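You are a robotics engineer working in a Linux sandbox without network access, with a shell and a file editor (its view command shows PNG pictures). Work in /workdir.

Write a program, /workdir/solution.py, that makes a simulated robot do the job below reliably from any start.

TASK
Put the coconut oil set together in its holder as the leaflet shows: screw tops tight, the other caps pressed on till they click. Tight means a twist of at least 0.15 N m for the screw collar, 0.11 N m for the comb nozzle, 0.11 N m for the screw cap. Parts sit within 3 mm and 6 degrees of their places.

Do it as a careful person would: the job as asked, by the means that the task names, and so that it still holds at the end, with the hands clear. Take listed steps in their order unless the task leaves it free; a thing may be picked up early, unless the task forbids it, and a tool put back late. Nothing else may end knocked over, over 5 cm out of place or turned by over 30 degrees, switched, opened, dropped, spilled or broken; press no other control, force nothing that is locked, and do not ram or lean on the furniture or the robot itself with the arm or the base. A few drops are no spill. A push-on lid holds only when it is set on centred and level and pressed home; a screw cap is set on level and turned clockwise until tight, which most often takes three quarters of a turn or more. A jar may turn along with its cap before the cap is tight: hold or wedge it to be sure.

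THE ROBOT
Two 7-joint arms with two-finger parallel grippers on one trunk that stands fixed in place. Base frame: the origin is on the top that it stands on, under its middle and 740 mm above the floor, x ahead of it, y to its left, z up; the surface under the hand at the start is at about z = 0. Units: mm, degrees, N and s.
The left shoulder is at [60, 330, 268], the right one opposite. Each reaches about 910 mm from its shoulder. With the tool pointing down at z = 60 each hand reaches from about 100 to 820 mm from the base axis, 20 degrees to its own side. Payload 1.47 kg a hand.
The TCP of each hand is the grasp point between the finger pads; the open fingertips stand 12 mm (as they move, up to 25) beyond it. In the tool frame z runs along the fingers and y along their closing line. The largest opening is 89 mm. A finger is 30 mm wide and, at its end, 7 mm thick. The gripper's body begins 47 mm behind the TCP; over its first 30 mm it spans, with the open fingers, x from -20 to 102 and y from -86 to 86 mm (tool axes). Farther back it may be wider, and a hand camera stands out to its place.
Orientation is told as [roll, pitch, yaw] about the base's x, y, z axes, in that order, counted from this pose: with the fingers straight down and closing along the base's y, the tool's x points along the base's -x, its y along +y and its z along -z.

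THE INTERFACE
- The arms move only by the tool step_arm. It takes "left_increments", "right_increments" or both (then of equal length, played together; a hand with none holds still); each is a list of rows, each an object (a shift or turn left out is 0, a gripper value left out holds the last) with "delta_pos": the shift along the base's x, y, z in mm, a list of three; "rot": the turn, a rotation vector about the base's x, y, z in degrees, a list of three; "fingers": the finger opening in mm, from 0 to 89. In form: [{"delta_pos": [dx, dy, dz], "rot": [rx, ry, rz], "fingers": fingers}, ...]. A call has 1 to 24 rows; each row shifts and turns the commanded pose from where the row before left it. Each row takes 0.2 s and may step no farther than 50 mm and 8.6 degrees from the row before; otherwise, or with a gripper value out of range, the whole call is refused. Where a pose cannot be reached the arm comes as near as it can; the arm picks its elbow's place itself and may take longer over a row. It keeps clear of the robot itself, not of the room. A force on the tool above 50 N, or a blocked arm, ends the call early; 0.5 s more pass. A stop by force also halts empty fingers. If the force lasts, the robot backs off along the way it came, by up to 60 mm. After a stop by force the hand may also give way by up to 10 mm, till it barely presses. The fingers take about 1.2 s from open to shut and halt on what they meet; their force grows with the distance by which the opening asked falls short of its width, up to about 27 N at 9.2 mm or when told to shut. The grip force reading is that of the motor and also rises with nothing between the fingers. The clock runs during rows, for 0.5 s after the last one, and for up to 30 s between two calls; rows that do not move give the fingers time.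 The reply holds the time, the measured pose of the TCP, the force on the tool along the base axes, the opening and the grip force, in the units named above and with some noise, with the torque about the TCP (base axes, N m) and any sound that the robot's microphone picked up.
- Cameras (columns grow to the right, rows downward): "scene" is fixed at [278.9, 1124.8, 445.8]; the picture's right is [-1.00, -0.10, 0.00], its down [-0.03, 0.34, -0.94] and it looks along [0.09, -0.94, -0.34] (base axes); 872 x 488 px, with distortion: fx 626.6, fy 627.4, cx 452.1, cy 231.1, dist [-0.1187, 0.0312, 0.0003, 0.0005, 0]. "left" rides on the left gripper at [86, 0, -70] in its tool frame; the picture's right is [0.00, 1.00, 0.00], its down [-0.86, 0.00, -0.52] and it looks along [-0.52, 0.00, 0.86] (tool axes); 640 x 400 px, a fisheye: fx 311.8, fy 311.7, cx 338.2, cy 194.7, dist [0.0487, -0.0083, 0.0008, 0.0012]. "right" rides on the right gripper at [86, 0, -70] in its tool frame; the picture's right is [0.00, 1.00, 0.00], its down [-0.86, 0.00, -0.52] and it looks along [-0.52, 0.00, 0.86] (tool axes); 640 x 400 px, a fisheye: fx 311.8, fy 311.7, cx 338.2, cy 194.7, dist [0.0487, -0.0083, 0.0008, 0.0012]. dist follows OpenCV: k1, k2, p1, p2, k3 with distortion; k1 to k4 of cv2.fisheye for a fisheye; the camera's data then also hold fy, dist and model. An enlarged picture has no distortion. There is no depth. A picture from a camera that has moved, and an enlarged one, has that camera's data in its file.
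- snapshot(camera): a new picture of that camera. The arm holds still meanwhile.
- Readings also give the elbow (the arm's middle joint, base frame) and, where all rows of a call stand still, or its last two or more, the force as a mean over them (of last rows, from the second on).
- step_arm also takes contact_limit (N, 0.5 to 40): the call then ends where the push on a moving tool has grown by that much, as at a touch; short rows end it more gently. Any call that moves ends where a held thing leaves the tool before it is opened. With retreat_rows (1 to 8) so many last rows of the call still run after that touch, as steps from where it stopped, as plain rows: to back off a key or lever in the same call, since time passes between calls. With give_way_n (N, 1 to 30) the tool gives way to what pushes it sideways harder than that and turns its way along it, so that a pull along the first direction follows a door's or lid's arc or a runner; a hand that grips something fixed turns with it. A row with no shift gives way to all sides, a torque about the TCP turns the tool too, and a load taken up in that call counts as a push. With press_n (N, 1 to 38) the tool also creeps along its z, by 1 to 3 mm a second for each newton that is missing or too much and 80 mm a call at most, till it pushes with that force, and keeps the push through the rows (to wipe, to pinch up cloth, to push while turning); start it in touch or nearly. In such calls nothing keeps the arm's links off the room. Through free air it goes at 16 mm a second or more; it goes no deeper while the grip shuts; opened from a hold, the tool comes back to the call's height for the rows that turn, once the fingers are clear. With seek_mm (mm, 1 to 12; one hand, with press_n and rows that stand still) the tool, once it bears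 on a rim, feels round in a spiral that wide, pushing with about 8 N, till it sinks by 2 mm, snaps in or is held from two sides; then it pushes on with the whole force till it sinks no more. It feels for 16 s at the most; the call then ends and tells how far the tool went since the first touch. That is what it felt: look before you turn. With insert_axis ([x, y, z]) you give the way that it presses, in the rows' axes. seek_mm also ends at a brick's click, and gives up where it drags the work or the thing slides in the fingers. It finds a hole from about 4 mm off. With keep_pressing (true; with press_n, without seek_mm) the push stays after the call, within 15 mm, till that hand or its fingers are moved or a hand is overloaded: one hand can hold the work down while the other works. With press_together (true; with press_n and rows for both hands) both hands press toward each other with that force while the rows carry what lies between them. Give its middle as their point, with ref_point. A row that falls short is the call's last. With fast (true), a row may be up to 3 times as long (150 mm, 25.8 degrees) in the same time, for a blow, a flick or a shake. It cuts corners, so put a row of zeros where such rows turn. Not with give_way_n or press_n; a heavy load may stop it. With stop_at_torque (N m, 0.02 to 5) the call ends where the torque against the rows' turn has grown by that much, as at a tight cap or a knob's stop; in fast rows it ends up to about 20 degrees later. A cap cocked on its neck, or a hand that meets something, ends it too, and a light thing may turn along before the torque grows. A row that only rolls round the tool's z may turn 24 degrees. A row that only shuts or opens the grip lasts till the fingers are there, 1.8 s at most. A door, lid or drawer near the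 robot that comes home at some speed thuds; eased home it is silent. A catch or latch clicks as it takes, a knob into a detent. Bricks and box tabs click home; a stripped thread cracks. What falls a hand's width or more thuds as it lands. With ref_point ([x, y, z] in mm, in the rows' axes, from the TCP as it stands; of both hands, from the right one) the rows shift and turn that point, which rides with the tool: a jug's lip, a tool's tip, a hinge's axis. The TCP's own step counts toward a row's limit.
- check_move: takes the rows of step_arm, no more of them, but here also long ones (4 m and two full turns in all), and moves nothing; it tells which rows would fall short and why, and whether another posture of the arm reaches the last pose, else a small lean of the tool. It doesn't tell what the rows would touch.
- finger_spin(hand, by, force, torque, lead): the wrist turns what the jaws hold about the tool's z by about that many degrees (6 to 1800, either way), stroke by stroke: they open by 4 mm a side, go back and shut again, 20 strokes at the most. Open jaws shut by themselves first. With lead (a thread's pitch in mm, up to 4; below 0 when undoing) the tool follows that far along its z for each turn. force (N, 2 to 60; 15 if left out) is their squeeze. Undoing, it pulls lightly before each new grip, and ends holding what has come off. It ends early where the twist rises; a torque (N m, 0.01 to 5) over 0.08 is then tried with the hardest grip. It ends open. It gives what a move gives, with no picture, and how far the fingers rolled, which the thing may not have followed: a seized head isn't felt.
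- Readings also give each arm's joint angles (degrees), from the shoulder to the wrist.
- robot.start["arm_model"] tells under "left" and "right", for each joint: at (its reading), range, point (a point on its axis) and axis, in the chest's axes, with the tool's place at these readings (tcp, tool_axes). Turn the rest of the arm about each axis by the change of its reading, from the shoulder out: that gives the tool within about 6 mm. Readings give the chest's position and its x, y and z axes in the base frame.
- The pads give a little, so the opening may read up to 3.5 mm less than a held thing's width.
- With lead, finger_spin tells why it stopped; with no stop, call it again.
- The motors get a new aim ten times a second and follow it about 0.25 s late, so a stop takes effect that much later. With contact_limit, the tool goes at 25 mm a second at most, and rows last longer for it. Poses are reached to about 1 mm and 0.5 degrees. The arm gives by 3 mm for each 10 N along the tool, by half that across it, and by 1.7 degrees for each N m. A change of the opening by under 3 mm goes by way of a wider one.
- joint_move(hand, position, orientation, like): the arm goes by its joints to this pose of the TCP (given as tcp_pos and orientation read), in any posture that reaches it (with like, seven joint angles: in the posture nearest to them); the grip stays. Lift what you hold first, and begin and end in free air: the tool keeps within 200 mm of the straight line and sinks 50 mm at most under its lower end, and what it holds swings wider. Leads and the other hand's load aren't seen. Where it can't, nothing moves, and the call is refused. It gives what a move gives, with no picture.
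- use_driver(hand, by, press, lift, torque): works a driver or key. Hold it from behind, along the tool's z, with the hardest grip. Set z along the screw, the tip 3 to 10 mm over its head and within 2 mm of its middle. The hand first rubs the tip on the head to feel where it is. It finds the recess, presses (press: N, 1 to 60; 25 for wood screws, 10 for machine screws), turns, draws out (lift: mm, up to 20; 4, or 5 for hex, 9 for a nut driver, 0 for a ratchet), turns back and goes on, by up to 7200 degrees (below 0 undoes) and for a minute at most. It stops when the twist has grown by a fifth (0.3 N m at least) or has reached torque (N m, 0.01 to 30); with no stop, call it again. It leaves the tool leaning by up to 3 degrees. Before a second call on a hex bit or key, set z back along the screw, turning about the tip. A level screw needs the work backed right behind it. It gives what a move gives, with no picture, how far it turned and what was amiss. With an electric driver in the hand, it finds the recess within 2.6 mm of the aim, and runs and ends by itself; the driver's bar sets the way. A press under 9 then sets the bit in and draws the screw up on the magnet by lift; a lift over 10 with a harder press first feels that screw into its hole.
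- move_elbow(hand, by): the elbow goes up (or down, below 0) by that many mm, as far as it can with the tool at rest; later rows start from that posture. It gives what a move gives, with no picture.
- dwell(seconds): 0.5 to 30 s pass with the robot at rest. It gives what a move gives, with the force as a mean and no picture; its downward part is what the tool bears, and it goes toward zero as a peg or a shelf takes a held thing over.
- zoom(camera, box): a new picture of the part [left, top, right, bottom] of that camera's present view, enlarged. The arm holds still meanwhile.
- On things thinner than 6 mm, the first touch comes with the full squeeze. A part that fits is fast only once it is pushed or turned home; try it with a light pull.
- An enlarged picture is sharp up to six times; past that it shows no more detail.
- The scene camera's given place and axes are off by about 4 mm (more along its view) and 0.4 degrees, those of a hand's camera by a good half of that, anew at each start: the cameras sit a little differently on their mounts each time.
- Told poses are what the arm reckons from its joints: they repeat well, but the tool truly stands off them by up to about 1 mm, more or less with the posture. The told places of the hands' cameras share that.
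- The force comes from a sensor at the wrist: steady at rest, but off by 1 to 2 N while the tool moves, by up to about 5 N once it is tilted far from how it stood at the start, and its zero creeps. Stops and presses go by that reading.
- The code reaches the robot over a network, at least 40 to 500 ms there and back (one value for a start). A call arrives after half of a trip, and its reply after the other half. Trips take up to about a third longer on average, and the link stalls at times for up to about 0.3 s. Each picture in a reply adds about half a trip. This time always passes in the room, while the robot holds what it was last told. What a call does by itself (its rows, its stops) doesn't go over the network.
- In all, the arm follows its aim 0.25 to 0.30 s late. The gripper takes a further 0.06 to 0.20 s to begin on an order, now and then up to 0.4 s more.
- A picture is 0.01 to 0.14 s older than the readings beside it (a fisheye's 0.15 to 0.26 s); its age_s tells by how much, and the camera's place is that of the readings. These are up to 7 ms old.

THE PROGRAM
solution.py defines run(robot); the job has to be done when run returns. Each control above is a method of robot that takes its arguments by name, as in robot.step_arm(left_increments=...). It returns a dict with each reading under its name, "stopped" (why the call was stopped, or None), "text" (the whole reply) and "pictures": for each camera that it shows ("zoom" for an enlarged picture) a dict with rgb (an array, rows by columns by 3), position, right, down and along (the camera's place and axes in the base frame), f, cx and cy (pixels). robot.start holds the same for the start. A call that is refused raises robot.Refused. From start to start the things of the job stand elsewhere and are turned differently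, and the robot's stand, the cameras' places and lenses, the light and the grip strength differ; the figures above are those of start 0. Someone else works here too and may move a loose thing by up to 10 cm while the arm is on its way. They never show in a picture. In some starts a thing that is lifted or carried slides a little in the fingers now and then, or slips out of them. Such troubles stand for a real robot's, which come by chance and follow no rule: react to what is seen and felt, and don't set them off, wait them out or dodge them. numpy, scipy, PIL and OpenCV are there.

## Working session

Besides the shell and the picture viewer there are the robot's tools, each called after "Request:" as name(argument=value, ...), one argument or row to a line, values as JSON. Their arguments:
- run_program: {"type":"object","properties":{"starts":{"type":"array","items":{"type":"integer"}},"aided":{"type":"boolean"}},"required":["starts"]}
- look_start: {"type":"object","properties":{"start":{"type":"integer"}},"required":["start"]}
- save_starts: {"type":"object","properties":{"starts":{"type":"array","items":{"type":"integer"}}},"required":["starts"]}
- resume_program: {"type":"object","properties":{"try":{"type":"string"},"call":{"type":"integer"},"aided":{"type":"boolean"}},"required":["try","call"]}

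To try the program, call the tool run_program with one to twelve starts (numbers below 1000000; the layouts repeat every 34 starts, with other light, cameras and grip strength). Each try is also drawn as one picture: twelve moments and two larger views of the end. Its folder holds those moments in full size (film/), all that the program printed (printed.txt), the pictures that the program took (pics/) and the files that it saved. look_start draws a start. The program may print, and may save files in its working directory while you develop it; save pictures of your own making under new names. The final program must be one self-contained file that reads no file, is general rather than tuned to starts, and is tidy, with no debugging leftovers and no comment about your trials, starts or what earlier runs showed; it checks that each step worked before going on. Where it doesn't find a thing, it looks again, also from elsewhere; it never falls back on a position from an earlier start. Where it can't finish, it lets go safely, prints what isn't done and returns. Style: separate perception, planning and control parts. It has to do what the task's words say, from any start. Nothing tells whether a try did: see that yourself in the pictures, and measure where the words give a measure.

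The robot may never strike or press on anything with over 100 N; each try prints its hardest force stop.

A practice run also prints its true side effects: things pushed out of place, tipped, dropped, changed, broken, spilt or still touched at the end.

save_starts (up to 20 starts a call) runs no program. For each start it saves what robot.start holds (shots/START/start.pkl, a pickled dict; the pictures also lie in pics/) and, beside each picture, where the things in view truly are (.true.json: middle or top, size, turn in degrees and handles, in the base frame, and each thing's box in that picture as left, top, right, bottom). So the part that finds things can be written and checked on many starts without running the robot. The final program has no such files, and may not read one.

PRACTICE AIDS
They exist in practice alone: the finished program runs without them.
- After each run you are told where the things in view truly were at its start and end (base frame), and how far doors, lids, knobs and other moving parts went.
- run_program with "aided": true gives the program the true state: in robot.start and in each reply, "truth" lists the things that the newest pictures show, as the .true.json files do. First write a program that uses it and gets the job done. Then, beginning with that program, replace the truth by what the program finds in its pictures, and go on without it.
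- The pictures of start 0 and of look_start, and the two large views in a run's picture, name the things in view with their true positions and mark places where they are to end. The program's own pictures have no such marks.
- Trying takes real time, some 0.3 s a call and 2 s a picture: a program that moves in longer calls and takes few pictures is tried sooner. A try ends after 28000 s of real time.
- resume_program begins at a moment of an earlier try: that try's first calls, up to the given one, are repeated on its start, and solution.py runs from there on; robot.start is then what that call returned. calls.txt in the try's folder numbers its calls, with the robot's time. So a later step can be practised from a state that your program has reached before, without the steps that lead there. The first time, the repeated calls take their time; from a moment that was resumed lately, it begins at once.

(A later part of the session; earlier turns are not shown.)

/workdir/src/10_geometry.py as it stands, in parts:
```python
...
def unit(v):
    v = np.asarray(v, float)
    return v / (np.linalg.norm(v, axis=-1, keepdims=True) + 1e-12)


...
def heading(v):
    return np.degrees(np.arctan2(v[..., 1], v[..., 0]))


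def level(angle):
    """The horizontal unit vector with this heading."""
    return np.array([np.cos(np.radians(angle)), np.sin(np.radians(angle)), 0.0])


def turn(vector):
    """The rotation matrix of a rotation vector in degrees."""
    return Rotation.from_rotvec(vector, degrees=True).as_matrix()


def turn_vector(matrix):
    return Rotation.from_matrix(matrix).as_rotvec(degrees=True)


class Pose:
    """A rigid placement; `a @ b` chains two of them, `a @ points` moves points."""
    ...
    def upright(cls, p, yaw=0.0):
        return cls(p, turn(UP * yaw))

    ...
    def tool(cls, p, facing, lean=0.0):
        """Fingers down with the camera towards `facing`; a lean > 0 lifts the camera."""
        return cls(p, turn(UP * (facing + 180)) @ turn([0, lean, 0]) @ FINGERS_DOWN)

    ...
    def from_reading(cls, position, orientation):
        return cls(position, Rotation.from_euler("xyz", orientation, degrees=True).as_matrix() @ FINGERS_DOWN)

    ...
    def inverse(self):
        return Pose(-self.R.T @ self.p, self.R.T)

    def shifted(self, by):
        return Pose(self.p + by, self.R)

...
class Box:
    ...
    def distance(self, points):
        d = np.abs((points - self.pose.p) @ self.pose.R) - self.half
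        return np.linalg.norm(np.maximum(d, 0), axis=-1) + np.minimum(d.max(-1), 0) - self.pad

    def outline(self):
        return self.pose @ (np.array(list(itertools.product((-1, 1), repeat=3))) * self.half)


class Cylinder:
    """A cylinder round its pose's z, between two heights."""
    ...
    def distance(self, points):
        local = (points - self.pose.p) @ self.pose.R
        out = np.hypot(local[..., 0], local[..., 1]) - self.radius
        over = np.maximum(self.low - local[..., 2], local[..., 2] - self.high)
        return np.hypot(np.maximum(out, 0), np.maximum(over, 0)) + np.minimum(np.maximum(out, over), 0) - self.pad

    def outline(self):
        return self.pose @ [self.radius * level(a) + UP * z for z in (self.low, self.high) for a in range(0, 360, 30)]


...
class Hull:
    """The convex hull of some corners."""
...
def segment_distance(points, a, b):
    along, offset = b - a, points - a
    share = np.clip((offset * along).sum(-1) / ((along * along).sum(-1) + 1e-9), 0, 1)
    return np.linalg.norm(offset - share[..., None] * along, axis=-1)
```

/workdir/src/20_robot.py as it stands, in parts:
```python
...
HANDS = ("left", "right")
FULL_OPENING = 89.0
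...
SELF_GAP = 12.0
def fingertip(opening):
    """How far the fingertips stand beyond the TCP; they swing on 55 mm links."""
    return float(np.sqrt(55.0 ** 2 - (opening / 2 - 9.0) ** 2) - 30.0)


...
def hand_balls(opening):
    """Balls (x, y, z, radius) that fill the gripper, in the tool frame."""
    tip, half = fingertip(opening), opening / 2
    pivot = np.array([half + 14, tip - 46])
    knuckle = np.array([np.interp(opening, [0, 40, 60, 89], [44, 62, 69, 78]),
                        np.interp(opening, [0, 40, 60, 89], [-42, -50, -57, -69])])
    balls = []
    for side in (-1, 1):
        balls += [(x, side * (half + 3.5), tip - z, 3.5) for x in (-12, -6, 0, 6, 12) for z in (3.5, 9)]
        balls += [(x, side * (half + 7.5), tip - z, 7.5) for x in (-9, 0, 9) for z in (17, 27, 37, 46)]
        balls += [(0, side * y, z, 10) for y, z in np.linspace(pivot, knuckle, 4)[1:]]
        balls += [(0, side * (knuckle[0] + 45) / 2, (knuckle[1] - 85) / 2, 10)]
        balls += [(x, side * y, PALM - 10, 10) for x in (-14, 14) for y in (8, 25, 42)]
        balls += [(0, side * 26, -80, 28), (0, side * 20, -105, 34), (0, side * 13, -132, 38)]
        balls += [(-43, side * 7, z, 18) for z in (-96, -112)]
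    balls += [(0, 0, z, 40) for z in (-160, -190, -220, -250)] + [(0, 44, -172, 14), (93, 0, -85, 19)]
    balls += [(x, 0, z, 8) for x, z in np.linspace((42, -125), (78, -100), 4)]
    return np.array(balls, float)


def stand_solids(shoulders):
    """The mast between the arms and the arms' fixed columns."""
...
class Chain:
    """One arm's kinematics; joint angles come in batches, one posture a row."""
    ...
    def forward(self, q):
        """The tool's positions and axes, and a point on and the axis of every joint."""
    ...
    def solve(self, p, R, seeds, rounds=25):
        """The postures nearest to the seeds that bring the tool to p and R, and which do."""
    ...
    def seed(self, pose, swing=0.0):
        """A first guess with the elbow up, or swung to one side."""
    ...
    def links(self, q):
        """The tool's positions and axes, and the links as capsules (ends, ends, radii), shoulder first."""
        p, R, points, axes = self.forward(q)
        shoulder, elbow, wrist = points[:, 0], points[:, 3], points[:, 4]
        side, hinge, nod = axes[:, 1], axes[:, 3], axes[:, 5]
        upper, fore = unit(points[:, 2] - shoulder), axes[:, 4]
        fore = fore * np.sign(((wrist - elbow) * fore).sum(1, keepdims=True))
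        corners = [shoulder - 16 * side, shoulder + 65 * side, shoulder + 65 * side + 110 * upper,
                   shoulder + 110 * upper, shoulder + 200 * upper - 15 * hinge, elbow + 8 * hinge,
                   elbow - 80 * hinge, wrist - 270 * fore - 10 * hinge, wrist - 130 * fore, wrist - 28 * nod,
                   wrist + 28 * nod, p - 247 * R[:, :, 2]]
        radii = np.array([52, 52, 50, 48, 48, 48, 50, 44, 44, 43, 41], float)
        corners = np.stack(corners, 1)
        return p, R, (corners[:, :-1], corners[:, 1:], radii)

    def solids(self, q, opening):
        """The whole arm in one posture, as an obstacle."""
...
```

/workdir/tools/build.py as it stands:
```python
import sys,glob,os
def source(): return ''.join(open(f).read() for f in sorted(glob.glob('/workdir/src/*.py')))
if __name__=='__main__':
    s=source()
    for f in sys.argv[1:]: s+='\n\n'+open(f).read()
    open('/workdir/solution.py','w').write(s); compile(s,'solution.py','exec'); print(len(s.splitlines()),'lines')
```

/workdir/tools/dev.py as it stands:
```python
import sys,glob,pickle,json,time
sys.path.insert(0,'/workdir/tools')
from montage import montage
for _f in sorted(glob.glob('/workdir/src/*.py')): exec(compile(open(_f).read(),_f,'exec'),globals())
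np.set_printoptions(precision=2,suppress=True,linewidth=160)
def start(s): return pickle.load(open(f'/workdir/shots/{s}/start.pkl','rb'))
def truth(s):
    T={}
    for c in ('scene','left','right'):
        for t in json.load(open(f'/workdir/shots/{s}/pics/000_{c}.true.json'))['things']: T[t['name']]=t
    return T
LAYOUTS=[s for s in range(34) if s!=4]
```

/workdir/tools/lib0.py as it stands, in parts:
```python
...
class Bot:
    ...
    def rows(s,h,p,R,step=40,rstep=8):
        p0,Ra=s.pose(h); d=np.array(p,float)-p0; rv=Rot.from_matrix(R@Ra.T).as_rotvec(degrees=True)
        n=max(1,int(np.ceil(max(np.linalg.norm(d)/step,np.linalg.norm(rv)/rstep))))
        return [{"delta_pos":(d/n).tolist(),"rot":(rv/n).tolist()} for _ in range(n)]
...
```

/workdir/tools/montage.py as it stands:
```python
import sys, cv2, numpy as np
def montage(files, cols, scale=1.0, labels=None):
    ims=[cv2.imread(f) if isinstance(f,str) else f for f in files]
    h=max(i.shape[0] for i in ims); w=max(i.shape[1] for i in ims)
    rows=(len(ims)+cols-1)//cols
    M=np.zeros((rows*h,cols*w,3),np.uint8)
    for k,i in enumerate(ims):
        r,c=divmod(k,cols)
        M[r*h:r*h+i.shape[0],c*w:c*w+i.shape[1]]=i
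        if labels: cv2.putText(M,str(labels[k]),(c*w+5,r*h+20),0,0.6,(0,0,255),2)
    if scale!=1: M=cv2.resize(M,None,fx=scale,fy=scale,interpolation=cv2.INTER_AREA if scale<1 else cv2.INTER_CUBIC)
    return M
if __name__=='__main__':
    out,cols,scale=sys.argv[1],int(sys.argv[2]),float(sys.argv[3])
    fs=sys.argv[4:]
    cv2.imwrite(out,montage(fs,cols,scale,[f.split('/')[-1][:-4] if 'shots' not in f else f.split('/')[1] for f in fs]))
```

View /workdir/view/m1.png

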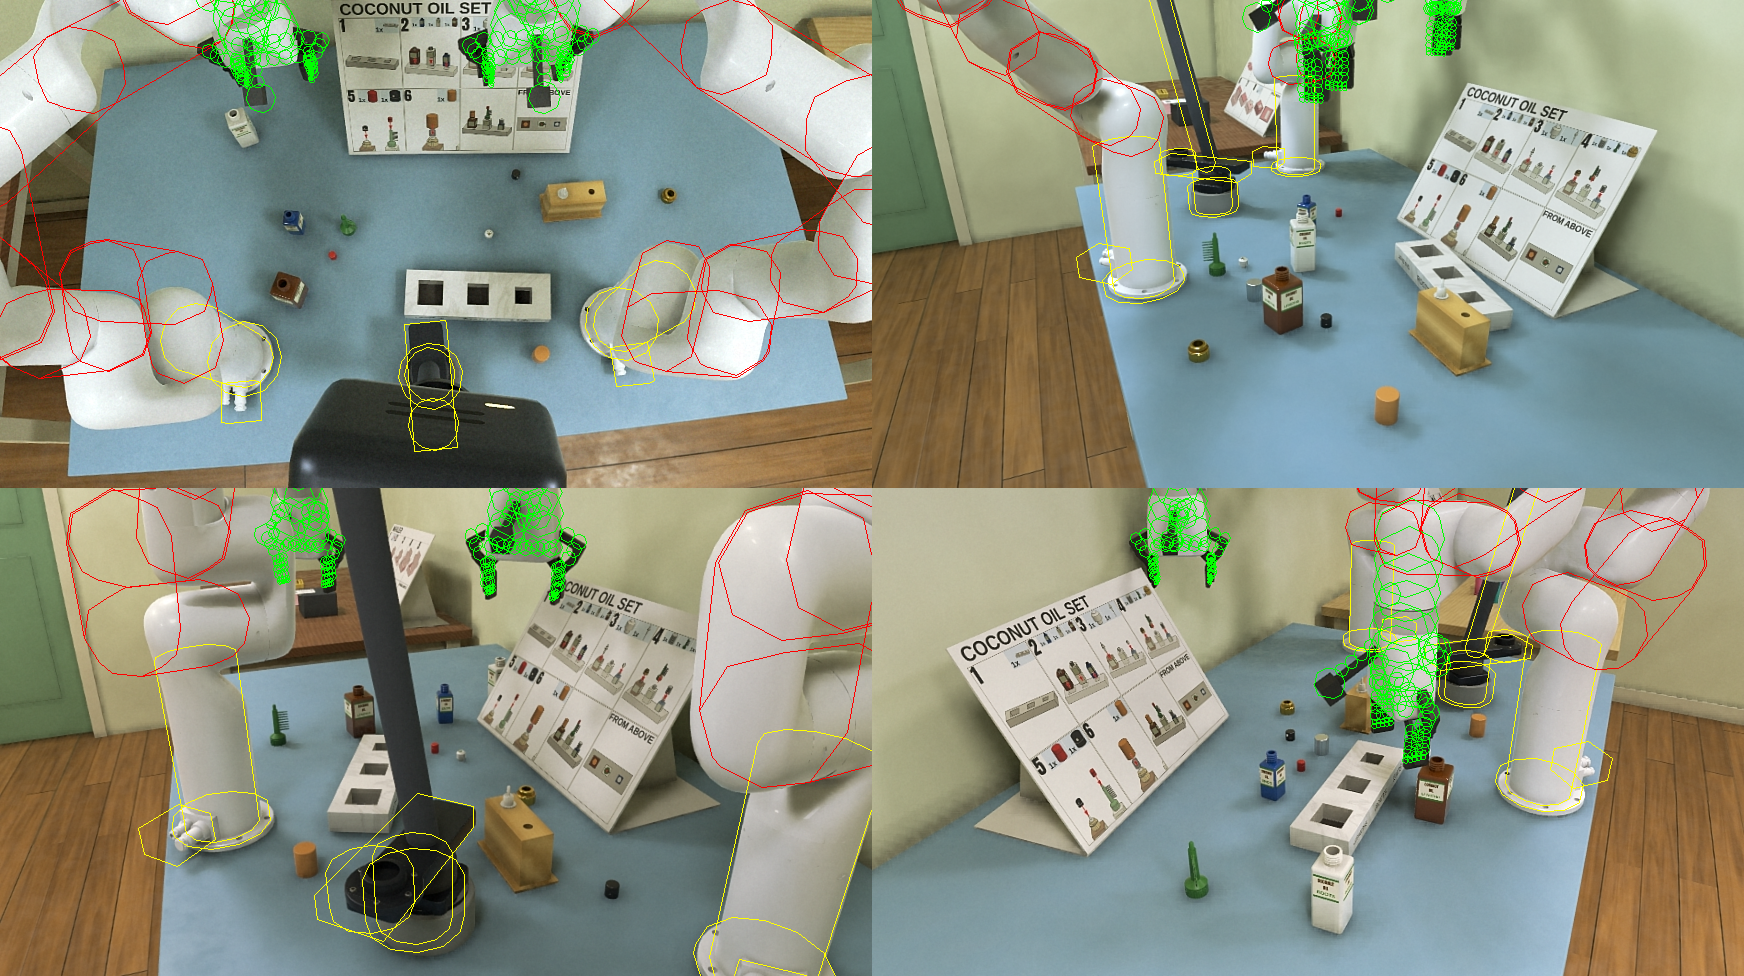

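```bash
cd /workdir; python3 - <<'E'
p='src/20_robot.py'; s=open(p).read()
s=s.replace("side, hinge, nod = axes[:, 1], axes[:, 3], axes[:, 5]","side, hinge, nod = self.sense * axes[:, 1], self.sense * axes[:, 3], axes[:, 5]")
s=s.replace("balls += [(-43, side * 7, z, 18) for z in (-96, -112)]","balls += [(-43, side * 7, z, 18) for z in (-96, -112)] + [(0, side * 44, -172, 14)]")
s=s.replace("+ [(0, 44, -172, 14), (93, 0, -85, 19)]","+ [(93, 0, -85, 19)]")
open(p,'w').write(s)
E
cat > src/50_planning.py <<'E'


# ======================================================================================
# Planning
# ======================================================================================

TRAVEL_GAP = 18.0
LINK_SHARES = ((0, 0.0), (0, 1.0), (1, 0.5), (2, 0.0), (2, 0.5), (3, 0.0), (3, 0.5), (4, 0.0), (4, 0.5), (5, 0.0),
               (5, 0.5), (6, 0.0), (6, 0.5), (7, 0.0), (7, 0.33), (7, 0.67), (8, 0.0), (8, 0.33), (8, 0.67),
               (9, 0.0), (9, 1.0), (10, 0.5))


class Body:
    """One arm with its fingers at some opening and perhaps a load, among obstacles."""

    def __init__(self, chain, solids, opening, load=None):
        self.chain, self.solids = chain, solids
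        self.balls = hand_balls(float(round(opening)))
        self.own = len(self.balls)
        if load is not None:
            self.balls = np.vstack([self.balls, load])
        self.link, self.share = np.array(LINK_SHARES).T
        self.link = self.link.astype(int)

    def hand_gap(self, p, R):
        """The room round the hand alone, for many tool poses."""
        centres = np.einsum("nij,mj->nmi", R, self.balls[:, :3]) + p[:, None]
        radii = self.balls[:, 3]
        over_table = centres[..., 2] - radii + np.where(radii < 5, 30.0, -4.0)
        over_table[:, self.own:] = np.inf
        return np.minimum(over_table.min(1), self._least(centres, radii, self.solids))

    def gap(self, q):
        """The least distance between the arm and anything else, for many postures."""
        p, R, (starts, ends, radii) = self.chain.links(q)
        centres = starts[:, self.link] + self.share[:, None] * (ends - starts)[:, self.link]
        sizes = radii[self.link]
        others = [s for s in self.solids if s.distance(self.chain.shoulder - 100 * UP) > 0]
        gap = np.minimum(self.hand_gap(p, R), (centres[..., 2] - sizes).min(1) - 20)
        gap = np.minimum(gap, self._least(centres[:, self.link < 4], sizes[self.link < 4], others))
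        gap = np.minimum(gap, self._least(centres[:, self.link >= 4], sizes[self.link >= 4], self.solids))
        big = self.balls[self.balls[:, 3] >= 7]
        far = np.concatenate([centres[:, self.link >= 8], np.einsum("nij,mj->nmi", R, big[:, :3]) + p[:, None]], 1)
        far_sizes = np.r_[sizes[self.link >= 8], big[:, 3]]
        for i in range(5):
            apart = segment_distance(far, starts[:, i, None], ends[:, i, None]) - far_sizes - radii[i] - SELF_GAP
            gap = np.minimum(gap, apart.min(1))
        return gap

    @staticmethod
    def _least(centres, radii, solids, enough=60.0):
        middle = centres.mean(1)
        reach = (np.linalg.norm(centres - middle[:, None], axis=2) + radii).max(1)
        gap = np.full(len(centres), enough)
        for solid in solids:
            near = solid.distance(middle) - reach < gap
            if near.any():
                gap[near] = np.minimum(gap[near], (solid.distance(centres[near]) - radii).min(1))
        return gap

    def follow(self, tracks, swings=(0,)):
        """Tries every track of tool poses from several postures.

        Returns (score, gap, track's index, postures), best first, of those that can be followed.
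        """
        p = np.array([[pose.p for pose in track] for track in tracks])
        R = np.array([[pose.R for pose in track] for track in tracks])
        room = self.hand_gap(p.reshape(-1, 3), R.reshape(-1, 3, 3)).reshape(len(tracks), -1).min(1)
        tries = [(i, swing) for i in np.flatnonzero(room > 0) for swing in swings]
        if not tries:
            return []
        index, swing = np.array(tries).T
        q = np.array([self.chain.seed(tracks[i][0], s) for i, s in tries])
        fine, gap, postures = np.ones(len(q), bool), np.full(len(q), np.inf), []
        for k in range(p.shape[1]):
            q, reached = self.chain.solve(p[index, k], R[index, k], q)
            fine &= reached
            if postures:
                fine &= np.abs(q - postures[-1]).max(1) < 60
            if fine.any():
                gap[fine] = np.minimum(gap[fine], self.gap(q[fine]))
            fine &= gap > 0
            postures.append(q)
        postures = np.stack(postures, 1)
        slack = np.minimum(postures - self.chain.low, self.chain.high - postures).min(1)
        strain = np.maximum(0, [15, 10, 15, 8, 15, 15, 45] - slack).sum(1) + np.maximum(0, 45 - postures[:, :, 3].min(1))
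        score = np.minimum(gap, 25) - 0.4 * strain - 0.1 * np.abs(swing) - 0.01 * np.abs(postures[:, 0, 6])
        return sorted(((score[i], gap[i], index[i], postures[i]) for i in np.flatnonzero(fine)), key=lambda o: -o[0])

    def sweep(self, a, b):
        """Postures close enough together to stand for the joint motion from a to b."""
        p, R = self.chain.forward(np.linspace(a, b, 7))[:2]
        marks = np.stack([p, p - 250 * R[:, :, 2], p + 100 * R[:, :, 0]])
        length = max(np.linalg.norm(np.diff(marks, axis=1), axis=2).sum(1).max(), 3 * np.abs(b - a)[:3].max())
        return np.linspace(a, b, int(length / 14) + 3)

    def route(self, start, goal, up=None):
        """Postures to pass through from start to goal, or None; `up` (tool frame) is to stay upright."""
        nodes = [np.array(start, float), np.array(goal, float)]
        needs = np.minimum(self.gap(nodes) - 2, TRAVEL_GAP)

        def free(i, j):
            q = self.sweep(nodes[i], nodes[j])
            if up is not None and (self.chain.forward(q)[1] @ up)[:, 2].min() < 0.9:
                return False
            return self.gap(q).min() >= min(needs[i], needs[j])

        if free(0, 1):
            return nodes[1:]
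        for thorough in (False, True):
            vias = self._vias(nodes[0], nodes[1], thorough)
            gaps = self.gap(vias)
            least = 6 if thorough else TRAVEL_GAP
            nodes = nodes[:2] + list(vias[gaps > least])
            needs = np.r_[needs[:2], np.minimum(gaps[gaps > least] - 2, least)]
            path = cheapest_path(np.array(nodes), free)
            if path:
                return [nodes[i] for i in path[1:]]
        return None

    def _vias(self, start, goal, thorough):
        """Postures above, inside and outside the two ends, and half way between them."""
        shoulder, seeds, poses = self.chain.shoulder, [], []
        for q, other in ((start, goal), (goal, start), ((start + goal) / 2, goal)):
            here = self.chain.pose(q)
            out = (here.p - shoulder) * [1, 1, 0]
            azimuth, radius = heading(out), np.linalg.norm(out)
            roll = -self.chain.sense * np.array([q[6], other[6], 0])
            heights = (here.p[2] + 50, 250, 340, 430) if thorough else (230, 370)
            for height, reach in itertools.product(heights, (radius, 280, 400, 520) if thorough else (radius, 340)):
                for swerve in (0, -20, 20) if thorough else (0,):
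                    p = (shoulder + reach * level(azimuth + swerve)) * [1, 1, 0] + UP * height
                    poses.append(Pose(p, turn(UP * swerve) @ here.R))
                    seeds.append(q)
                    if not swerve:
                        lean = np.degrees(np.arcsin(here.R[2, 0]))
                        poses += [Pose.tool(p, azimuth + r, lean) for r in roll]
                        seeds += [self.chain.seed(pose) for pose in poses[-3:]]
        q, reached = self.chain.solve(np.array([x.p for x in poses]), np.array([x.R for x in poses]), seeds)
        return q[reached]


def cheapest_path(nodes, free, budget=500):
    """A* from node 0 to node 1 that tests an edge only when it comes to use it."""
    cost = np.linalg.norm((nodes[:, None] - nodes) * [1, 1, 0.6, 0.7, 0.4, 0.3, 0.25], axis=2)
    queue, came_from = [(0.0, 0.0, 0, 0)], {}
    while queue and budget > 0:
        _, spent, node, before = heapq.heappop(queue)
        if node in came_from:
            continue
        if node != before:
            budget -= 1
            if not free(before, node):
                continue
        came_from[node] = before
        if node == 1:
            path = [1]
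            while path[-1]:
                path.append(came_from[path[-1]])
            return path[::-1]
        for other in set(range(len(nodes))) - set(came_from):
            total = spent + cost[node, other] + 15
            heapq.heappush(queue, (total + 2 * cost[other, 1], total, other, node))
    return None
E
cat > src/60_control.py <<'E'


# ======================================================================================
# Control
# ======================================================================================

class Trouble(Exception):
    """A step did not work; the caller may try it again."""


class Link:
    """The robot, with its newest readings."""

    def __init__(self, robot):
        self.robot, self.state = robot, robot.start

    def call(self, name, **arguments):
        try:
            reply = getattr(self.robot, name)(**arguments)
        except self.robot.Refused as refusal:
            raise Trouble(f"{name} was refused: {refusal}") from None
        if "left_tcp_pos" in reply:
            self.state = reply
        return reply


class Arm:
    """One arm's motions."""

    def __init__(self, link, name):
        self.link, self.name = link, name
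        chest = Pose(link.state["chest position"], np.transpose(link.state["chest axes"]))
        self.chain = Chain(link.state["arm_model"][name], chest)

    def reading(self, key):
        return np.array(self.link.state[f"{self.name}_{key}"], float)

    @property
    def pose(self):
        return Pose.from_reading(self.reading("tcp_pos"), self.reading("orientation"))

    @property
    def q(self):
        return self.reading("joint angles")

    @property
    def opening(self):
        return float(self.reading("opening"))

    def play(self, rows, **options):
        """Plays the rows; returns the last reply."""
        for first in range(0, len(rows), 24):
            reply = self.link.call("step_arm", **{f"{self.name}_increments": rows[first:first + 24]}, **options)
            if reply["stopped"]:
                break
        return reply

    def rows_to(self, pose, step=30.0, step_turn=8.0):
        here = self.pose
        shift, rotation = pose.p - here.p, turn_vector(pose.R @ here.R.T)
        count = max(1, int(np.ceil(max(np.linalg.norm(shift) / step, np.linalg.norm(rotation) / step_turn))))
        return [{"delta_pos": (shift / count).tolist(), "rot": (rotation / count).tolist()}] * count

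    def line(self, pose, step=30.0, **options):
        """A straight move that must not be stopped."""
        reply = self.play(self.rows_to(pose, step), **options)
        if reply["stopped"]:
            raise Trouble(f"the {self.name} hand was stopped on its way")
        if np.linalg.norm(self.pose.p - pose.p) > 6:
            raise Trouble(f"the {self.name} hand fell short of its aim")

    def settle(self, pose, within=0.2):
        """Goes to the pose and takes out what is left of the error."""
        for _ in range(5):
            here = self.pose
            if np.linalg.norm(here.p - pose.p) < within and np.linalg.norm(turn_vector(pose.R @ here.R.T)) < within:
                break
            self.line(pose, 15.0)

    def fingers(self, opening):
        return self.play([{"fingers": float(np.clip(opening, 0, FULL_OPENING))}])

    def rest(self, seconds=0.5):
        return self.link.call("dwell", seconds=seconds)

    def joints(self, goal):
        """A joint move in hops short enough to be played as they are."""
        start = self.q
        p = self.chain.forward(np.linspace(start, goal, 9))[0]
        if segment_distance(p, p[0], p[-1]).max() > 110 or p[:, 2].min() < min(p[0, 2], p[-1, 2]) - 25:
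            self.joints((start + goal) / 2)
            return self.joints(goal)
        position, orientation = self.chain.pose(goal).reading()
        reply = self.link.call("joint_move", hand=self.name, position=position, orientation=orientation,
                               like=np.asarray(goal).tolist())
        if reply["stopped"]:
            raise Trouble(f"the {self.name} arm was stopped on its way")
        return reply
E
cat > src/30_camera.py <<'E'


# ======================================================================================
# Perception: pictures
# ======================================================================================

class Picture:
    """An image with its camera's pose and lens."""

    def __init__(self, data, pose=None):
        self.rgb = np.ascontiguousarray(data["rgb"][..., :3])
        self.height, self.width = self.rgb.shape[:2]
        told = Rotation.from_matrix(np.transpose([data["right"], data["down"], data["along"]])).as_matrix()
        self.pose = pose or Pose(data["position"], told)
        self.focus = np.array([data["f"], data.get("fy", data["f"])])
        self.centre = np.array([data["cx"], data["cy"]])
        self.dist = np.array(data["dist"], float) if data.get("dist") is not None else None
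        self.fisheye = data.get("model") == "fisheye"

    def project(self, points):
        """Pixels of points; points far outside the lens's field land far outside the image."""
        x, y, z = np.moveaxis((np.asarray(points, float) - self.pose.p) @ self.pose.R, -1, 0)
        off = np.hypot(x, y) + 1e-9
        angle = np.arctan2(off, z)
        if self.fisheye:
            near = np.minimum(angle, 1.4)
            radius = angle * (1 + np.polyval(np.r_[self.dist[3::-1], 0], near ** 2))
        else:
            radius = np.tan(np.minimum(angle, 1.5))
            if self.dist is not None:
                radius = radius * (1 + np.polyval([self.dist[4], self.dist[1], self.dist[0], 0], np.minimum(radius, 1) ** 2))
        return np.stack([x, y], -1) * (radius / off)[..., None] * self.focus + self.centre

    def rays(self, pixels):
        """Unit directions of pixels."""
        flat = (np.asarray(pixels, float) - self.centre) / self.focus
        radius = np.linalg.norm(flat, axis=-1, keepdims=True) + 1e-9
        angles = np.linspace(0, 1.4 if self.fisheye else 1.3, 1500)
        table = (self.project(self.pose @ np.c_[np.sin(angles), 0 * angles, np.cos(angles)])[:, 0]
                 - self.centre[0]) / self.focus[0]
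        angle = np.interp(radius, table, angles)
        return np.concatenate([flat / radius * np.sin(angle), np.cos(angle)], -1) @ self.pose.R.T

    def inside(self, pixels, border=0):
        return ((pixels >= border) & (pixels <= [self.width - 1 - border, self.height - 1 - border])).all(-1)

    def box_round(self, points, most=6.0):
        """The part of the view to enlarge so as to see these points."""
        pixels = self.project(points)
        size = np.array([self.width, self.height], float)
        half = np.maximum((pixels.max(0) - pixels.min(0)) / 2, size / most / 2)
        middle = (pixels.max(0) + pixels.min(0)) / 2
        low, high = np.clip(middle - half, 0, size - 8), np.clip(middle + half, 8, size)
        return [int(round(v)) for v in (*low, *high)]
E
cat > tools/aid.py <<'E'
import pickle, time
NAMES={'marble bottle holder':'holder','brown square bottle':'brown','white square bottle':'white','blue square bottle':'blue','pump':'pump','screw collar':'collar','pump button':'button','pump hood':'hood','comb nozzle':'nozzle','tip cap':'tip','roller ball insert':'roller','screw cap':'cap','leaflet':'leaflet'}
def true_things(tr):
    if isinstance(tr,dict): tr=tr.get('things',tr)
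    return {NAMES[t['name']]:t for t in tr}
def true_solids(T,skip=()):
    S=[]
    for n,t in T.items():
        if n in skip: continue
        c=t['centre']; P=Pose.upright([c[0],c[1],t['foot_top_z'][0]],t['yaw'])
        if n=='leaflet': S.append(Hull(P@[[x,y,z] for x in(-210,210) for y,z in((-97,0),(38,266),(45,266),(97,0))],8))
        elif n=='pump':
            P=Pose.upright([c[0],c[1],0],t['yaw']); S.append(Box(P@Pose([25,0,0]),(100,44,70),2)); S.append(Cylinder(P,10,0,91))
        elif n in('holder','brown','white','blue'): S.append(Box(P,t['size'],1))
        else: S.append(Cylinder(P,t['size'][0]/2+(4 if n=='nozzle' else 0),0,t['size'][2],1))
    y=round(T['leaflet']['yaw']/45)*45; P=Pose.upright(np.array(T['leaflet']['centre'])*[1,1,0],y)
    S.append(Box(P@Pose([0,150+500,-100]),(4000,1000,2000)))
    return S
class Aid:
    def __init__(s,robot):
        s.link=Link(robot); s.arms={h:Arm(s.link,h) for h in HANDS}; s.T=true_things(robot.start['truth']); s.out=[]
        s.mount={h:s.arms[h].pose.inverse()@Picture(robot.start['pictures'][h]).pose for h in HANDS}
    def body(s,h,opening=None,load=None,skip=()):
        o=s.arms['left' if h=='right' else 'right']; a=s.arms[h]
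        return Body(a.chain,true_solids(s.T,skip)+stand_solids([x.chain.shoulder for x in s.arms.values()])+o.chain.solids(o.q,o.opening),a.opening if opening is None else opening,load)
    def travel(s,h,q,load=None,skip=()):
        a=s.arms[h]; t=time.time(); r=s.body(h,None,load,skip).route(a.q,q)
        if r is None: raise Trouble('no route')
        for x in r: a.joints(x)
    def goto(s,h,pose,load=None,skip=()):
        o=s.body(h,None,load,skip).follow([[pose]],(0,-30,30))
        if not o: raise Trouble('unreachable')
        s.travel(h,o[0][3][0],load,skip)
    def keep(s,d,tag):
        d=dict(d); d['state']={k:v for k,v in s.link.state.items() if k not in('pictures','text')}; d['tag']=tag; s.out.append(d); return d
    def snap(s,c,tag=''):
        r=s.link.call('snapshot',camera=c)
        if 'truth' in r: s.T.update(true_things(r['truth']))
        return s.keep(r['pictures'][c],tag)
    def zoom(s,c,pts,tag='',most=6):
        p=Picture(s.link.robot.start['pictures'][c],None if c=='scene' else s.arms[c].pose@s.mount[c])
        r=s.link.call('zoom',camera=c,box=p.box_round(pts,most))
        if 'truth' in r: s.T.update(true_things(r['truth']))
        return s.keep(r['pictures']['zoom'],tag)
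    def save(s,n='data.pkl'): pickle.dump(s.out,open(n,'wb'))
E
cat > tools/exp.py <<'E'
def run(robot):
    A=Aid(robot); h='left'; a=A.arms[h]
    cam=Picture(robot.start['pictures']['scene']).pose
    A.goto('right',Pose.tool([250,-560,400],-50))
    G={'collar':(27,3),'button':(16,3),'tip':(13,3),'cap':(23,8),'nozzle':(27,4),'blue':(28,36),'white':(36,55),'pump':(12,72),'roller':(15,8)}
    try:
      for n,(w,tz) in G.items():
        t=A.T[n]; c=np.array(t['centre'],float); z=tz+fingertip(w)
        yaws=[t['yaw']+k*90 for k in range(4)] if n in('blue','white','brown') else [t['yaw'],t['yaw']+180] if n=='nozzle' else range(0,360,15)
        tr=[[Pose.tool([c[0],c[1],z+dz],y) for dz in (130,70,30,0)] for y in yaws]
        o=A.body(h,w+14,skip=[n]).follow(tr,(0,-30,30,-60,60))
        print(n,len(o),o and (o[0][0],o[0][1],o[0][3][0].round()))
        if not o: continue
        T=tr[o[0][2]]; a.fingers(60); A.travel(h,o[0][3][0])
        a.settle(T[1]); print(' settle',(a.pose.p-T[1].p).round(2),turn_vector(a.pose.R@T[1].R.T).round(2))
        A.zoom(h,Cylinder(Pose([c[0],c[1],0]),t['size'][0]*.7+4,max(0,t['foot_top_z'][1]-70 if n!='pump' else 60),t['foot_top_z'][1]+3).outline(),n+' hover')
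        a.fingers(w+14); a.line(T[3],15,contact_limit=8); a.settle(T[3]); r=a.fingers(0); print(' grip',a.opening,a.reading('grip_force'),a.reading('ft_force'))
        a.line(T[0]); print(' lifted',a.opening,a.rest()[h+'_ft_force'])
        inhand=T[3].inverse()@Pose([c[0],c[1],t['foot_top_z'][0]])
        S=lambda: Cylinder(a.pose@inhand,t['size'][0]*.7+2,-3,t['size'][2]+3).outline()
        A.zoom(h,S(),n+' inhand')
        load=np.array([[0,0,zz,22] for zz in (30,50,70,90)]) if n in('pump','white','blue') else None
        P=np.array([560,610,330.]); v=unit(P-cam.p); el=np.degrees(np.arcsin(-v[2]))
        A.goto(h,Pose.tool(P,heading(v),el*-1),load,[n]); print(' axis.v',a.pose.R[:,2]@v)
        A.zoom('scene',S(),n+' side')
        a.line(Pose.tool(P,heading(v),-el-40))
        A.zoom('scene',S(),n+' below')
        A.travel(h,o[0][3][0],load,[n]); a.line(T[2]); a.settle(T[2]); a.line(T[3].shifted(UP*.5),10); a.fingers(w+14); a.line(T[0])
    finally: A.save()
E
python3 tools/build.py tools/aid.py tools/exp.py
```

```text
685 lines
```

Request:
run_program(
  starts=[1],
  aided=true,
)

```text
start 1: the program crashed; ended at 0 s after 0 calls; force stops 0; side effects: none; picture: runs/008_start1/film.png
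truly, at the start (base frame, mm): marble bottle holder middle [332.0, 265.0, 16.0], turned -132.0 degrees; brown square bottle middle [239.0, 327.0, 44.0], turned -131.0 degrees; white square bottle middle [438.0, 474.0, 49.0], turned -132.0 degrees; blue square bottle middle [435.0, 210.0, 36.0], turned 42.0 degrees; pump middle [231.0, 40.0, 50.0], turned -135.0 degrees; screw collar middle [339.0, -52.0, 10.0], turned -80.0 degrees; pump button middle [363.0, 52.0, 8.0], turned 126.0 degrees; pump hood middle [53.0, 138.0, 17.0], turned -73.0 degrees; comb nozzle middle [572.0, 382.0, 36.0], turned 86.0 degrees; tip cap middle [375.0, 153.0, 8.0], turned 160.0 degrees; roller ball insert middle [175.0, 181.0, 10.0], turned 73.0 degrees; screw cap middle [328.0, 112.0, 15.0], turned -77.0 degrees; leaflet middle [645.0, 92.0, 133.0], turned -135.0 degrees
truly, at the end (base frame, mm): marble bottle holder middle [332.0, 265.0, 16.0], turned -132.0 degrees; brown square bottle middle [239.0, 327.0, 44.0], turned -131.0 degrees; white square bottle middle [438.0, 474.0, 49.0], turned -132.0 degrees; blue square bottle middle [435.0, 210.0, 36.0], turned 42.0 degrees; pump middle [231.0, 40.0, 50.0], turned -135.0 degrees; screw collar middle [339.0, -52.0, 10.0], turned -80.0 degrees; pump button middle [363.0, 52.0, 8.0], turned 126.0 degrees; pump hood middle [53.0, 138.0, 17.0], turned -73.0 degrees; comb nozzle middle [572.0, 382.0, 36.0], turned 86.0 degrees; tip cap middle [375.0, 153.0, 8.0], turned 160.0 degrees; roller ball insert middle [175.0, 181.0, 10.0], turned 73.0 degrees; screw cap middle [328.0, 112.0, 15.0], turned -77.0 degrees; leaflet middle [645.0, 92.0, 133.0], turned -135.0 degrees
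Traceback (most recent call last):
  File "solution.py", line 660, in run
    A.goto('right',Pose.tool([250,-560,400],-50))
    ~~~~~~^^^^^^^^^^^^^^^^^^^^^^^^^^^^^^^^^^^^^^^
  File "solution.py", line 641, in goto
    if not o: raise Trouble('unreachable')
              ^^^^^^^^^^^^^^^^^^^^^^^^^^^^
<run_path>.Trouble: unreachable
```

```bash
cd /workdir; sed -i "s/Pose.tool(\[250,-560,400\],-50)/Pose.tool([-200,-480,380],-150)/" tools/exp.py; python3 tools/build.py tools/aid.py tools/exp.py
```

```text
685 lines
```

Request:
run_program(
  starts=[1],
  aided=true,
)

```text
start 1: the program crashed; ended at 0 s after 0 calls; force stops 0; side effects: none; picture: runs/009_start1/film.png
truly, at the start (base frame, mm): marble bottle holder middle [332.0, 265.0, 16.0], turned -132.0 degrees; brown square bottle middle [239.0, 327.0, 44.0], turned -131.0 degrees; white square bottle middle [438.0, 474.0, 49.0], turned -132.0 degrees; blue square bottle middle [435.0, 210.0, 36.0], turned 42.0 degrees; pump middle [231.0, 40.0, 50.0], turned -135.0 degrees; screw collar middle [339.0, -52.0, 10.0], turned -80.0 degrees; pump button middle [363.0, 52.0, 8.0], turned 126.0 degrees; pump hood middle [53.0, 138.0, 17.0], turned -73.0 degrees; comb nozzle middle [572.0, 382.0, 36.0], turned 86.0 degrees; tip cap middle [375.0, 153.0, 8.0], turned 160.0 degrees; roller ball insert middle [175.0, 181.0, 10.0], turned 73.0 degrees; screw cap middle [328.0, 112.0, 15.0], turned -77.0 degrees; leaflet middle [645.0, 92.0, 133.0], turned -135.0 degrees
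truly, at the end (base frame, mm): marble bottle holder middle [332.0, 265.0, 16.0], turned -132.0 degrees; brown square bottle middle [239.0, 327.0, 44.0], turned -131.0 degrees; white square bottle middle [438.0, 474.0, 49.0], turned -132.0 degrees; blue square bottle middle [435.0, 210.0, 36.0], turned 42.0 degrees; pump middle [231.0, 40.0, 50.0], turned -135.0 degrees; screw collar middle [339.0, -52.0, 10.0], turned -80.0 degrees; pump button middle [363.0, 52.0, 8.0], turned 126.0 degrees; pump hood middle [53.0, 138.0, 17.0], turned -73.0 degrees; comb nozzle middle [572.0, 382.0, 36.0], turned 86.0 degrees; tip cap middle [375.0, 153.0, 8.0], turned 160.0 degrees; roller ball insert middle [175.0, 181.0, 10.0], turned 73.0 degrees; screw cap middle [328.0, 112.0, 15.0], turned -77.0 degrees; leaflet middle [645.0, 92.0, 133.0], turned -135.0 degrees
Traceback (most recent call last):
  File "solution.py", line 660, in run
    A.goto('right',Pose.tool([-200,-480,380],-150))
    ~~~~~~^^^^^^^^^^^^^^^^^^^^^^^^^^^^^^^^^^^^^^^^^
  File "solution.py", line 642, in goto
    s.travel(h,o[0][3][0],load,skip)
    ~~~~~~~~^^^^^^^^^^^^^^^^^^^^^^^^
  File "solution.py", line 637, in travel
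    if r is None: raise Trouble('no route')
                  ^^^^^^^^^^^^^^^^^^^^^^^^^
<run_path>.Trouble: no route
```

```bash
cd /workdir; python3 - <<'E'
import sys; sys.path.insert(0,'/workdir/tools')
from dev import *
exec(open('/workdir/tools/aid.py').read())
class R: pass
r=R(); r.start=start(1); r.start['truth']=list(truth(1).values())
A=Aid(r); a=A.arms['right']; B=A.body('right')
print(B.gap([a.q]))
for az in range(-180,180,20):
    row=[]
    for rad in (220,280,340):
        P=Pose.tool(a.chain.shoulder*[1,1,0]+rad*level(az)+UP*380,az+(90 if az>-45 else -90)); o=B.follow([[P]],(0,))
        t=time.time(); rt=o and B.route(a.q,o[0][3][0]); row.append((round(float(o[0][1])),rt and len(rt),round(time.time()-t,1)) if o else None)
    print(az,row)
E
```

```text
[60.]
-180 [(60, None, 10.3), (60, None, 9.3), (60, None, 9.8)]
-160 [(60, None, 7.5), (60, None, 10.8), (60, None, 10.0)]
-140 [(60, None, 8.4), (60, None, 8.4), (60, None, 8.3)]
-120 [(60, None, 7.2), (60, None, 8.1), (60, None, 9.2)]
-100 [(60, None, 6.1), (48, None, 6.0), (13, None, 4.3)]
-80 [(11, None, 4.0), None, None]
-60 [None, None, None]
-40 [None, None, None]
-20 [None, None, None]
0 [(45, 1, 0.0), (2, 1, 0.0), None]
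20 [(60, 1, 0.0), (60, 1, 0.0), (60, 1, 0.0)]
40 [(60, 1, 0.0), (60, 1, 0.0), (60, 1, 0.0)]
60 [(60, 1, 0.0), (60, 1, 0.0), (60, 1, 0.0)]
80 [(44, 1, 0.0), (60, 1, 0.0), (60, 1, 0.0)]
100 [(19, 1, 0.0), (32, 2, 0.1), None]
120 [(17, 2, 0.3), None, None]
140 [(33, 2, 2.7), (60, None, 7.2), (58, None, 7.2)]
160 [(47, 3, 4.7), (60, None, 6.3), (60, None, 6.2)]
```

```bash
cd /workdir; sed -i "s/Pose.tool(\[-200,-480,380\],-150)/Pose.tool([170,-140,400],150)/" tools/exp.py; python3 tools/build.py tools/aid.py tools/exp.py
```

```text
685 lines
```

Request:
run_program(
  starts=[1],
  aided=true,
)

```text
start 1: the program crashed; ended at 276 s after 220 calls; force stops 0; side effects: none; picture: runs/010_start1/film.png
truly, at the start (base frame, mm): marble bottle holder middle [332.0, 265.0, 16.0], turned -132.0 degrees; brown square bottle middle [239.0, 327.0, 44.0], turned -131.0 degrees; white square bottle middle [438.0, 474.0, 49.0], turned -132.0 degrees; blue square bottle middle [435.0, 210.0, 36.0], turned 42.0 degrees; pump middle [231.0, 40.0, 50.0], turned -135.0 degrees; screw collar middle [339.0, -52.0, 10.0], turned -80.0 degrees; pump button middle [363.0, 52.0, 8.0], turned 126.0 degrees; pump hood middle [53.0, 138.0, 17.0], turned -73.0 degrees; comb nozzle middle [572.0, 382.0, 36.0], turned 86.0 degrees; tip cap middle [375.0, 153.0, 8.0], turned 160.0 degrees; roller ball insert middle [175.0, 181.0, 10.0], turned 73.0 degrees; screw cap middle [328.0, 112.0, 15.0], turned -77.0 degrees; leaflet middle [645.0, 92.0, 133.0], turned -135.0 degrees
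truly, at the end (base frame, mm): marble bottle holder middle [332.0, 265.0, 16.0], turned -132.0 degrees; brown square bottle middle [239.0, 327.0, 44.0], turned -131.0 degrees; white square bottle middle [468.0, 424.0, 18.0], turned -135.0 degrees; blue square bottle middle [434.0, 211.0, 36.0], turned 42.0 degrees; pump middle [231.0, 40.0, 50.0], turned -135.0 degrees; screw collar middle [339.0, -52.0, 10.0], turned -78.0 degrees; pump button middle [363.0, 52.0, 8.0], turned 126.0 degrees; pump hood middle [53.0, 138.0, 17.0], turned -73.0 degrees; comb nozzle middle [572.0, 382.0, 36.0], turned 86.0 degrees; tip cap middle [376.0, 153.0, 8.0], turned 156.0 degrees; roller ball insert middle [175.0, 181.0, 10.0], turned 73.0 degrees; screw cap middle [328.0, 111.0, 15.0], turned -79.0 degrees; leaflet middle [645.0, 92.0, 133.0], turned -135.0 degrees
collar 112 (np.float64(9.469993859625989), np.float64(9.531308555626545), array([ 54.,   5.,  -0., 123.,  -0.,  52.,  -6.]))
 settle [ 0.2  -0.3  -0.12] [0.  0.  0.1]
 grip 26.4 27.9 [-0.5  1.2 -0.1]
 lifted 26.4 [-0.3, 0.5, 0.3]
 axis.v 0.0013880392236031687
button 108 (np.float64(8.693596910311772), np.float64(8.81916057646053), array([ 43.,  -6.,  -0., 136.,  -0.,  50.,  13.]))
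 settle [-0.2   0.6  -0.39] [ 0.   0.  -0.1]
 grip 15.6 28.1 [-0.4  0.3  0.2]
 lifted 15.6 [-0.2, 0.4, 0.1]
 axis.v -0.0003443310543662642
tip 109 (np.float64(8.483969463644016), np.float64(8.627552432640378), array([ 29., -15.,  -0., 145.,  -0.,  50.,  14.]))
 settle [-0.6   0.   -0.44] [ 0.12  0.07 -0.2 ]
 grip 12.8 28.2 [-0.5  0.9  0.1]
 lifted 12.8 [-0.3, 0.4, 0.4]
 axis.v -0.002096231652001597
cap 109 (np.float64(14.211317091331006), np.float64(14.269819481990169), array([ 39., -19.,  -0., 148.,  -0.,  52.,  -6.]))
 settle [ 0.2  -0.3   0.66] [ 0.07  0.07 -0.  ]
 grip 22.8 27.8 [0.  0.3 0.1]
 lifted 22.8 [-0.1, 0.7, 0.0]
 axis.v 0.0013959092244351299
nozzle 10 (np.float64(9.728388787316765), np.float64(10.530592460551695), array([ -6.,  13.,  -0., 113.,  -0.,  54.,  80.]))
 settle [-0.4   0.5  -0.72] [-0.12 -0.29  0.1 ]
 grip 26.9 28.7 [-0.7  0.3  0.4]
 lifted 26.9 [-0.2, 0.6, -0.1]
 axis.v 0.0013920436259530855
blue 20 (np.float64(24.697629618721905), np.float64(42.597306997519155), array([ 18., -12.,  -0., 136.,  -0.,  56., -30.]))
 settle [ 0.5  -0.7   0.83] [-0.14  0.01 -0.  ]
 grip 28.1 27.9 [-0.5  0.4  0.5]
 lifted 28.1 [-0.2, 1.0, -0.4]
 axis.v 0.001392060833270395
white 20 (np.float64(24.728363043081078), np.float64(60.0), array([-21., -11.,  -0., 132.,  -0.,  59.,  27.]))
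 settle [0.6  0.   0.34] [ 0.28  0.16 -0.3 ]
 grip 36.0 28.1 [-0.7  0.4  0.5]
Traceback (most recent call last):
  File "solution.py", line 674, in run
    a.line(T[0]); print(' lifted',a.opening,a.rest()[h+'_ft_force'])
    ~~~~~~^^^^^^
  File "solution.py", line 577, in line
    raise Trouble(f"the {self.name} hand was stopped on its way")
<run_path>.Trouble: the left hand was stopped on its way
```

```bash
cd /workdir; tail -8 runs/010_start1/calls.txt; cat > tools/shape.py <<'E'
import sys; sys.path.insert(0,'/workdir/tools')
from dev import *
E
python3 - <<'E'
import sys; sys.path.insert(0,'/workdir/tools')
from dev import *
o=pickle.load(open('runs/010_start1/data.pkl','rb'))
print([(d['tag'],d['rgb'].shape,round(d['f'])) for d in o]); print({k:v for k,v in o[0].items() if k not in('rgb','state')})
def crop(d):
    im=d['rgb'][:,:,::-1]; h,w=im.shape[:2]; c=im[:,max(0,w//2-int(h*.5)):w//2+int(h*.5)]; return cv2.resize(c,(320,320),interpolation=cv2.INTER_AREA)
ims=[crop(o[4*i+k]) for k in range(4) for i in range(6)]
cv2.imwrite('view/m1.png',montage(ims,6))
E
```

```text
213 268.1 s step_arm
214 268.9 s step_arm
215 269.8 s step_arm
216 270.6 s step_arm
217 271.5 s step_arm
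218 272.3 s step_arm
219 273.8 s step_arm
220 275.8 s step_arm
[('collar hover', (640, 640, 3), 1832), ('collar inhand', (640, 640, 3), 1500), ('collar side', (487, 872, 3), 3693), ('collar below', (487, 872, 3), 3724), ('button hover', (640, 640, 3), 1836), ('button inhand', (640, 640, 3), 1797), ('button side', (487, 872, 3), 3698), ('button below', (487, 872, 3), 3701), ('tip hover', (640, 640, 3), 1836), ('tip inhand', (640, 640, 3), 1802), ('tip side', (487, 872, 3), 3724), ('tip below', (487, 872, 3), 3701), ('cap hover', (640, 640, 3), 1832), ('cap inhand', (640, 640, 3), 1477), ('cap side', (487, 872, 3), 3689), ('cap below', (487, 872, 3), 3693), ('nozzle hover', (640, 640, 3), 1112), ('nozzle inhand', (640, 640, 3), 807), ('nozzle side', (487, 872, 3), 2274), ('nozzle below', (487, 872, 3), 2101), ('blue hover', (640, 640, 3), 1537), ('blue inhand', (640, 640, 3), 891), ('blue side', (487, 872, 3), 2308), ('blue below', (487, 872, 3), 2101), ('white hover', (640, 640, 3), 1301)]
{'position': array([ 381.9, -126.7,  167.3]), 'right': array([-0.86, -0.5 ,  0.  ]), 'down': array([-0.43,  0.74,  0.52]), 'along': array([-0.26,  0.45, -0.86]), 'f': 1831.9, 'cx': 318.2, 'cy': 390.6, 'age_s': 0.174, 'tag': 'collar hover'}
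```

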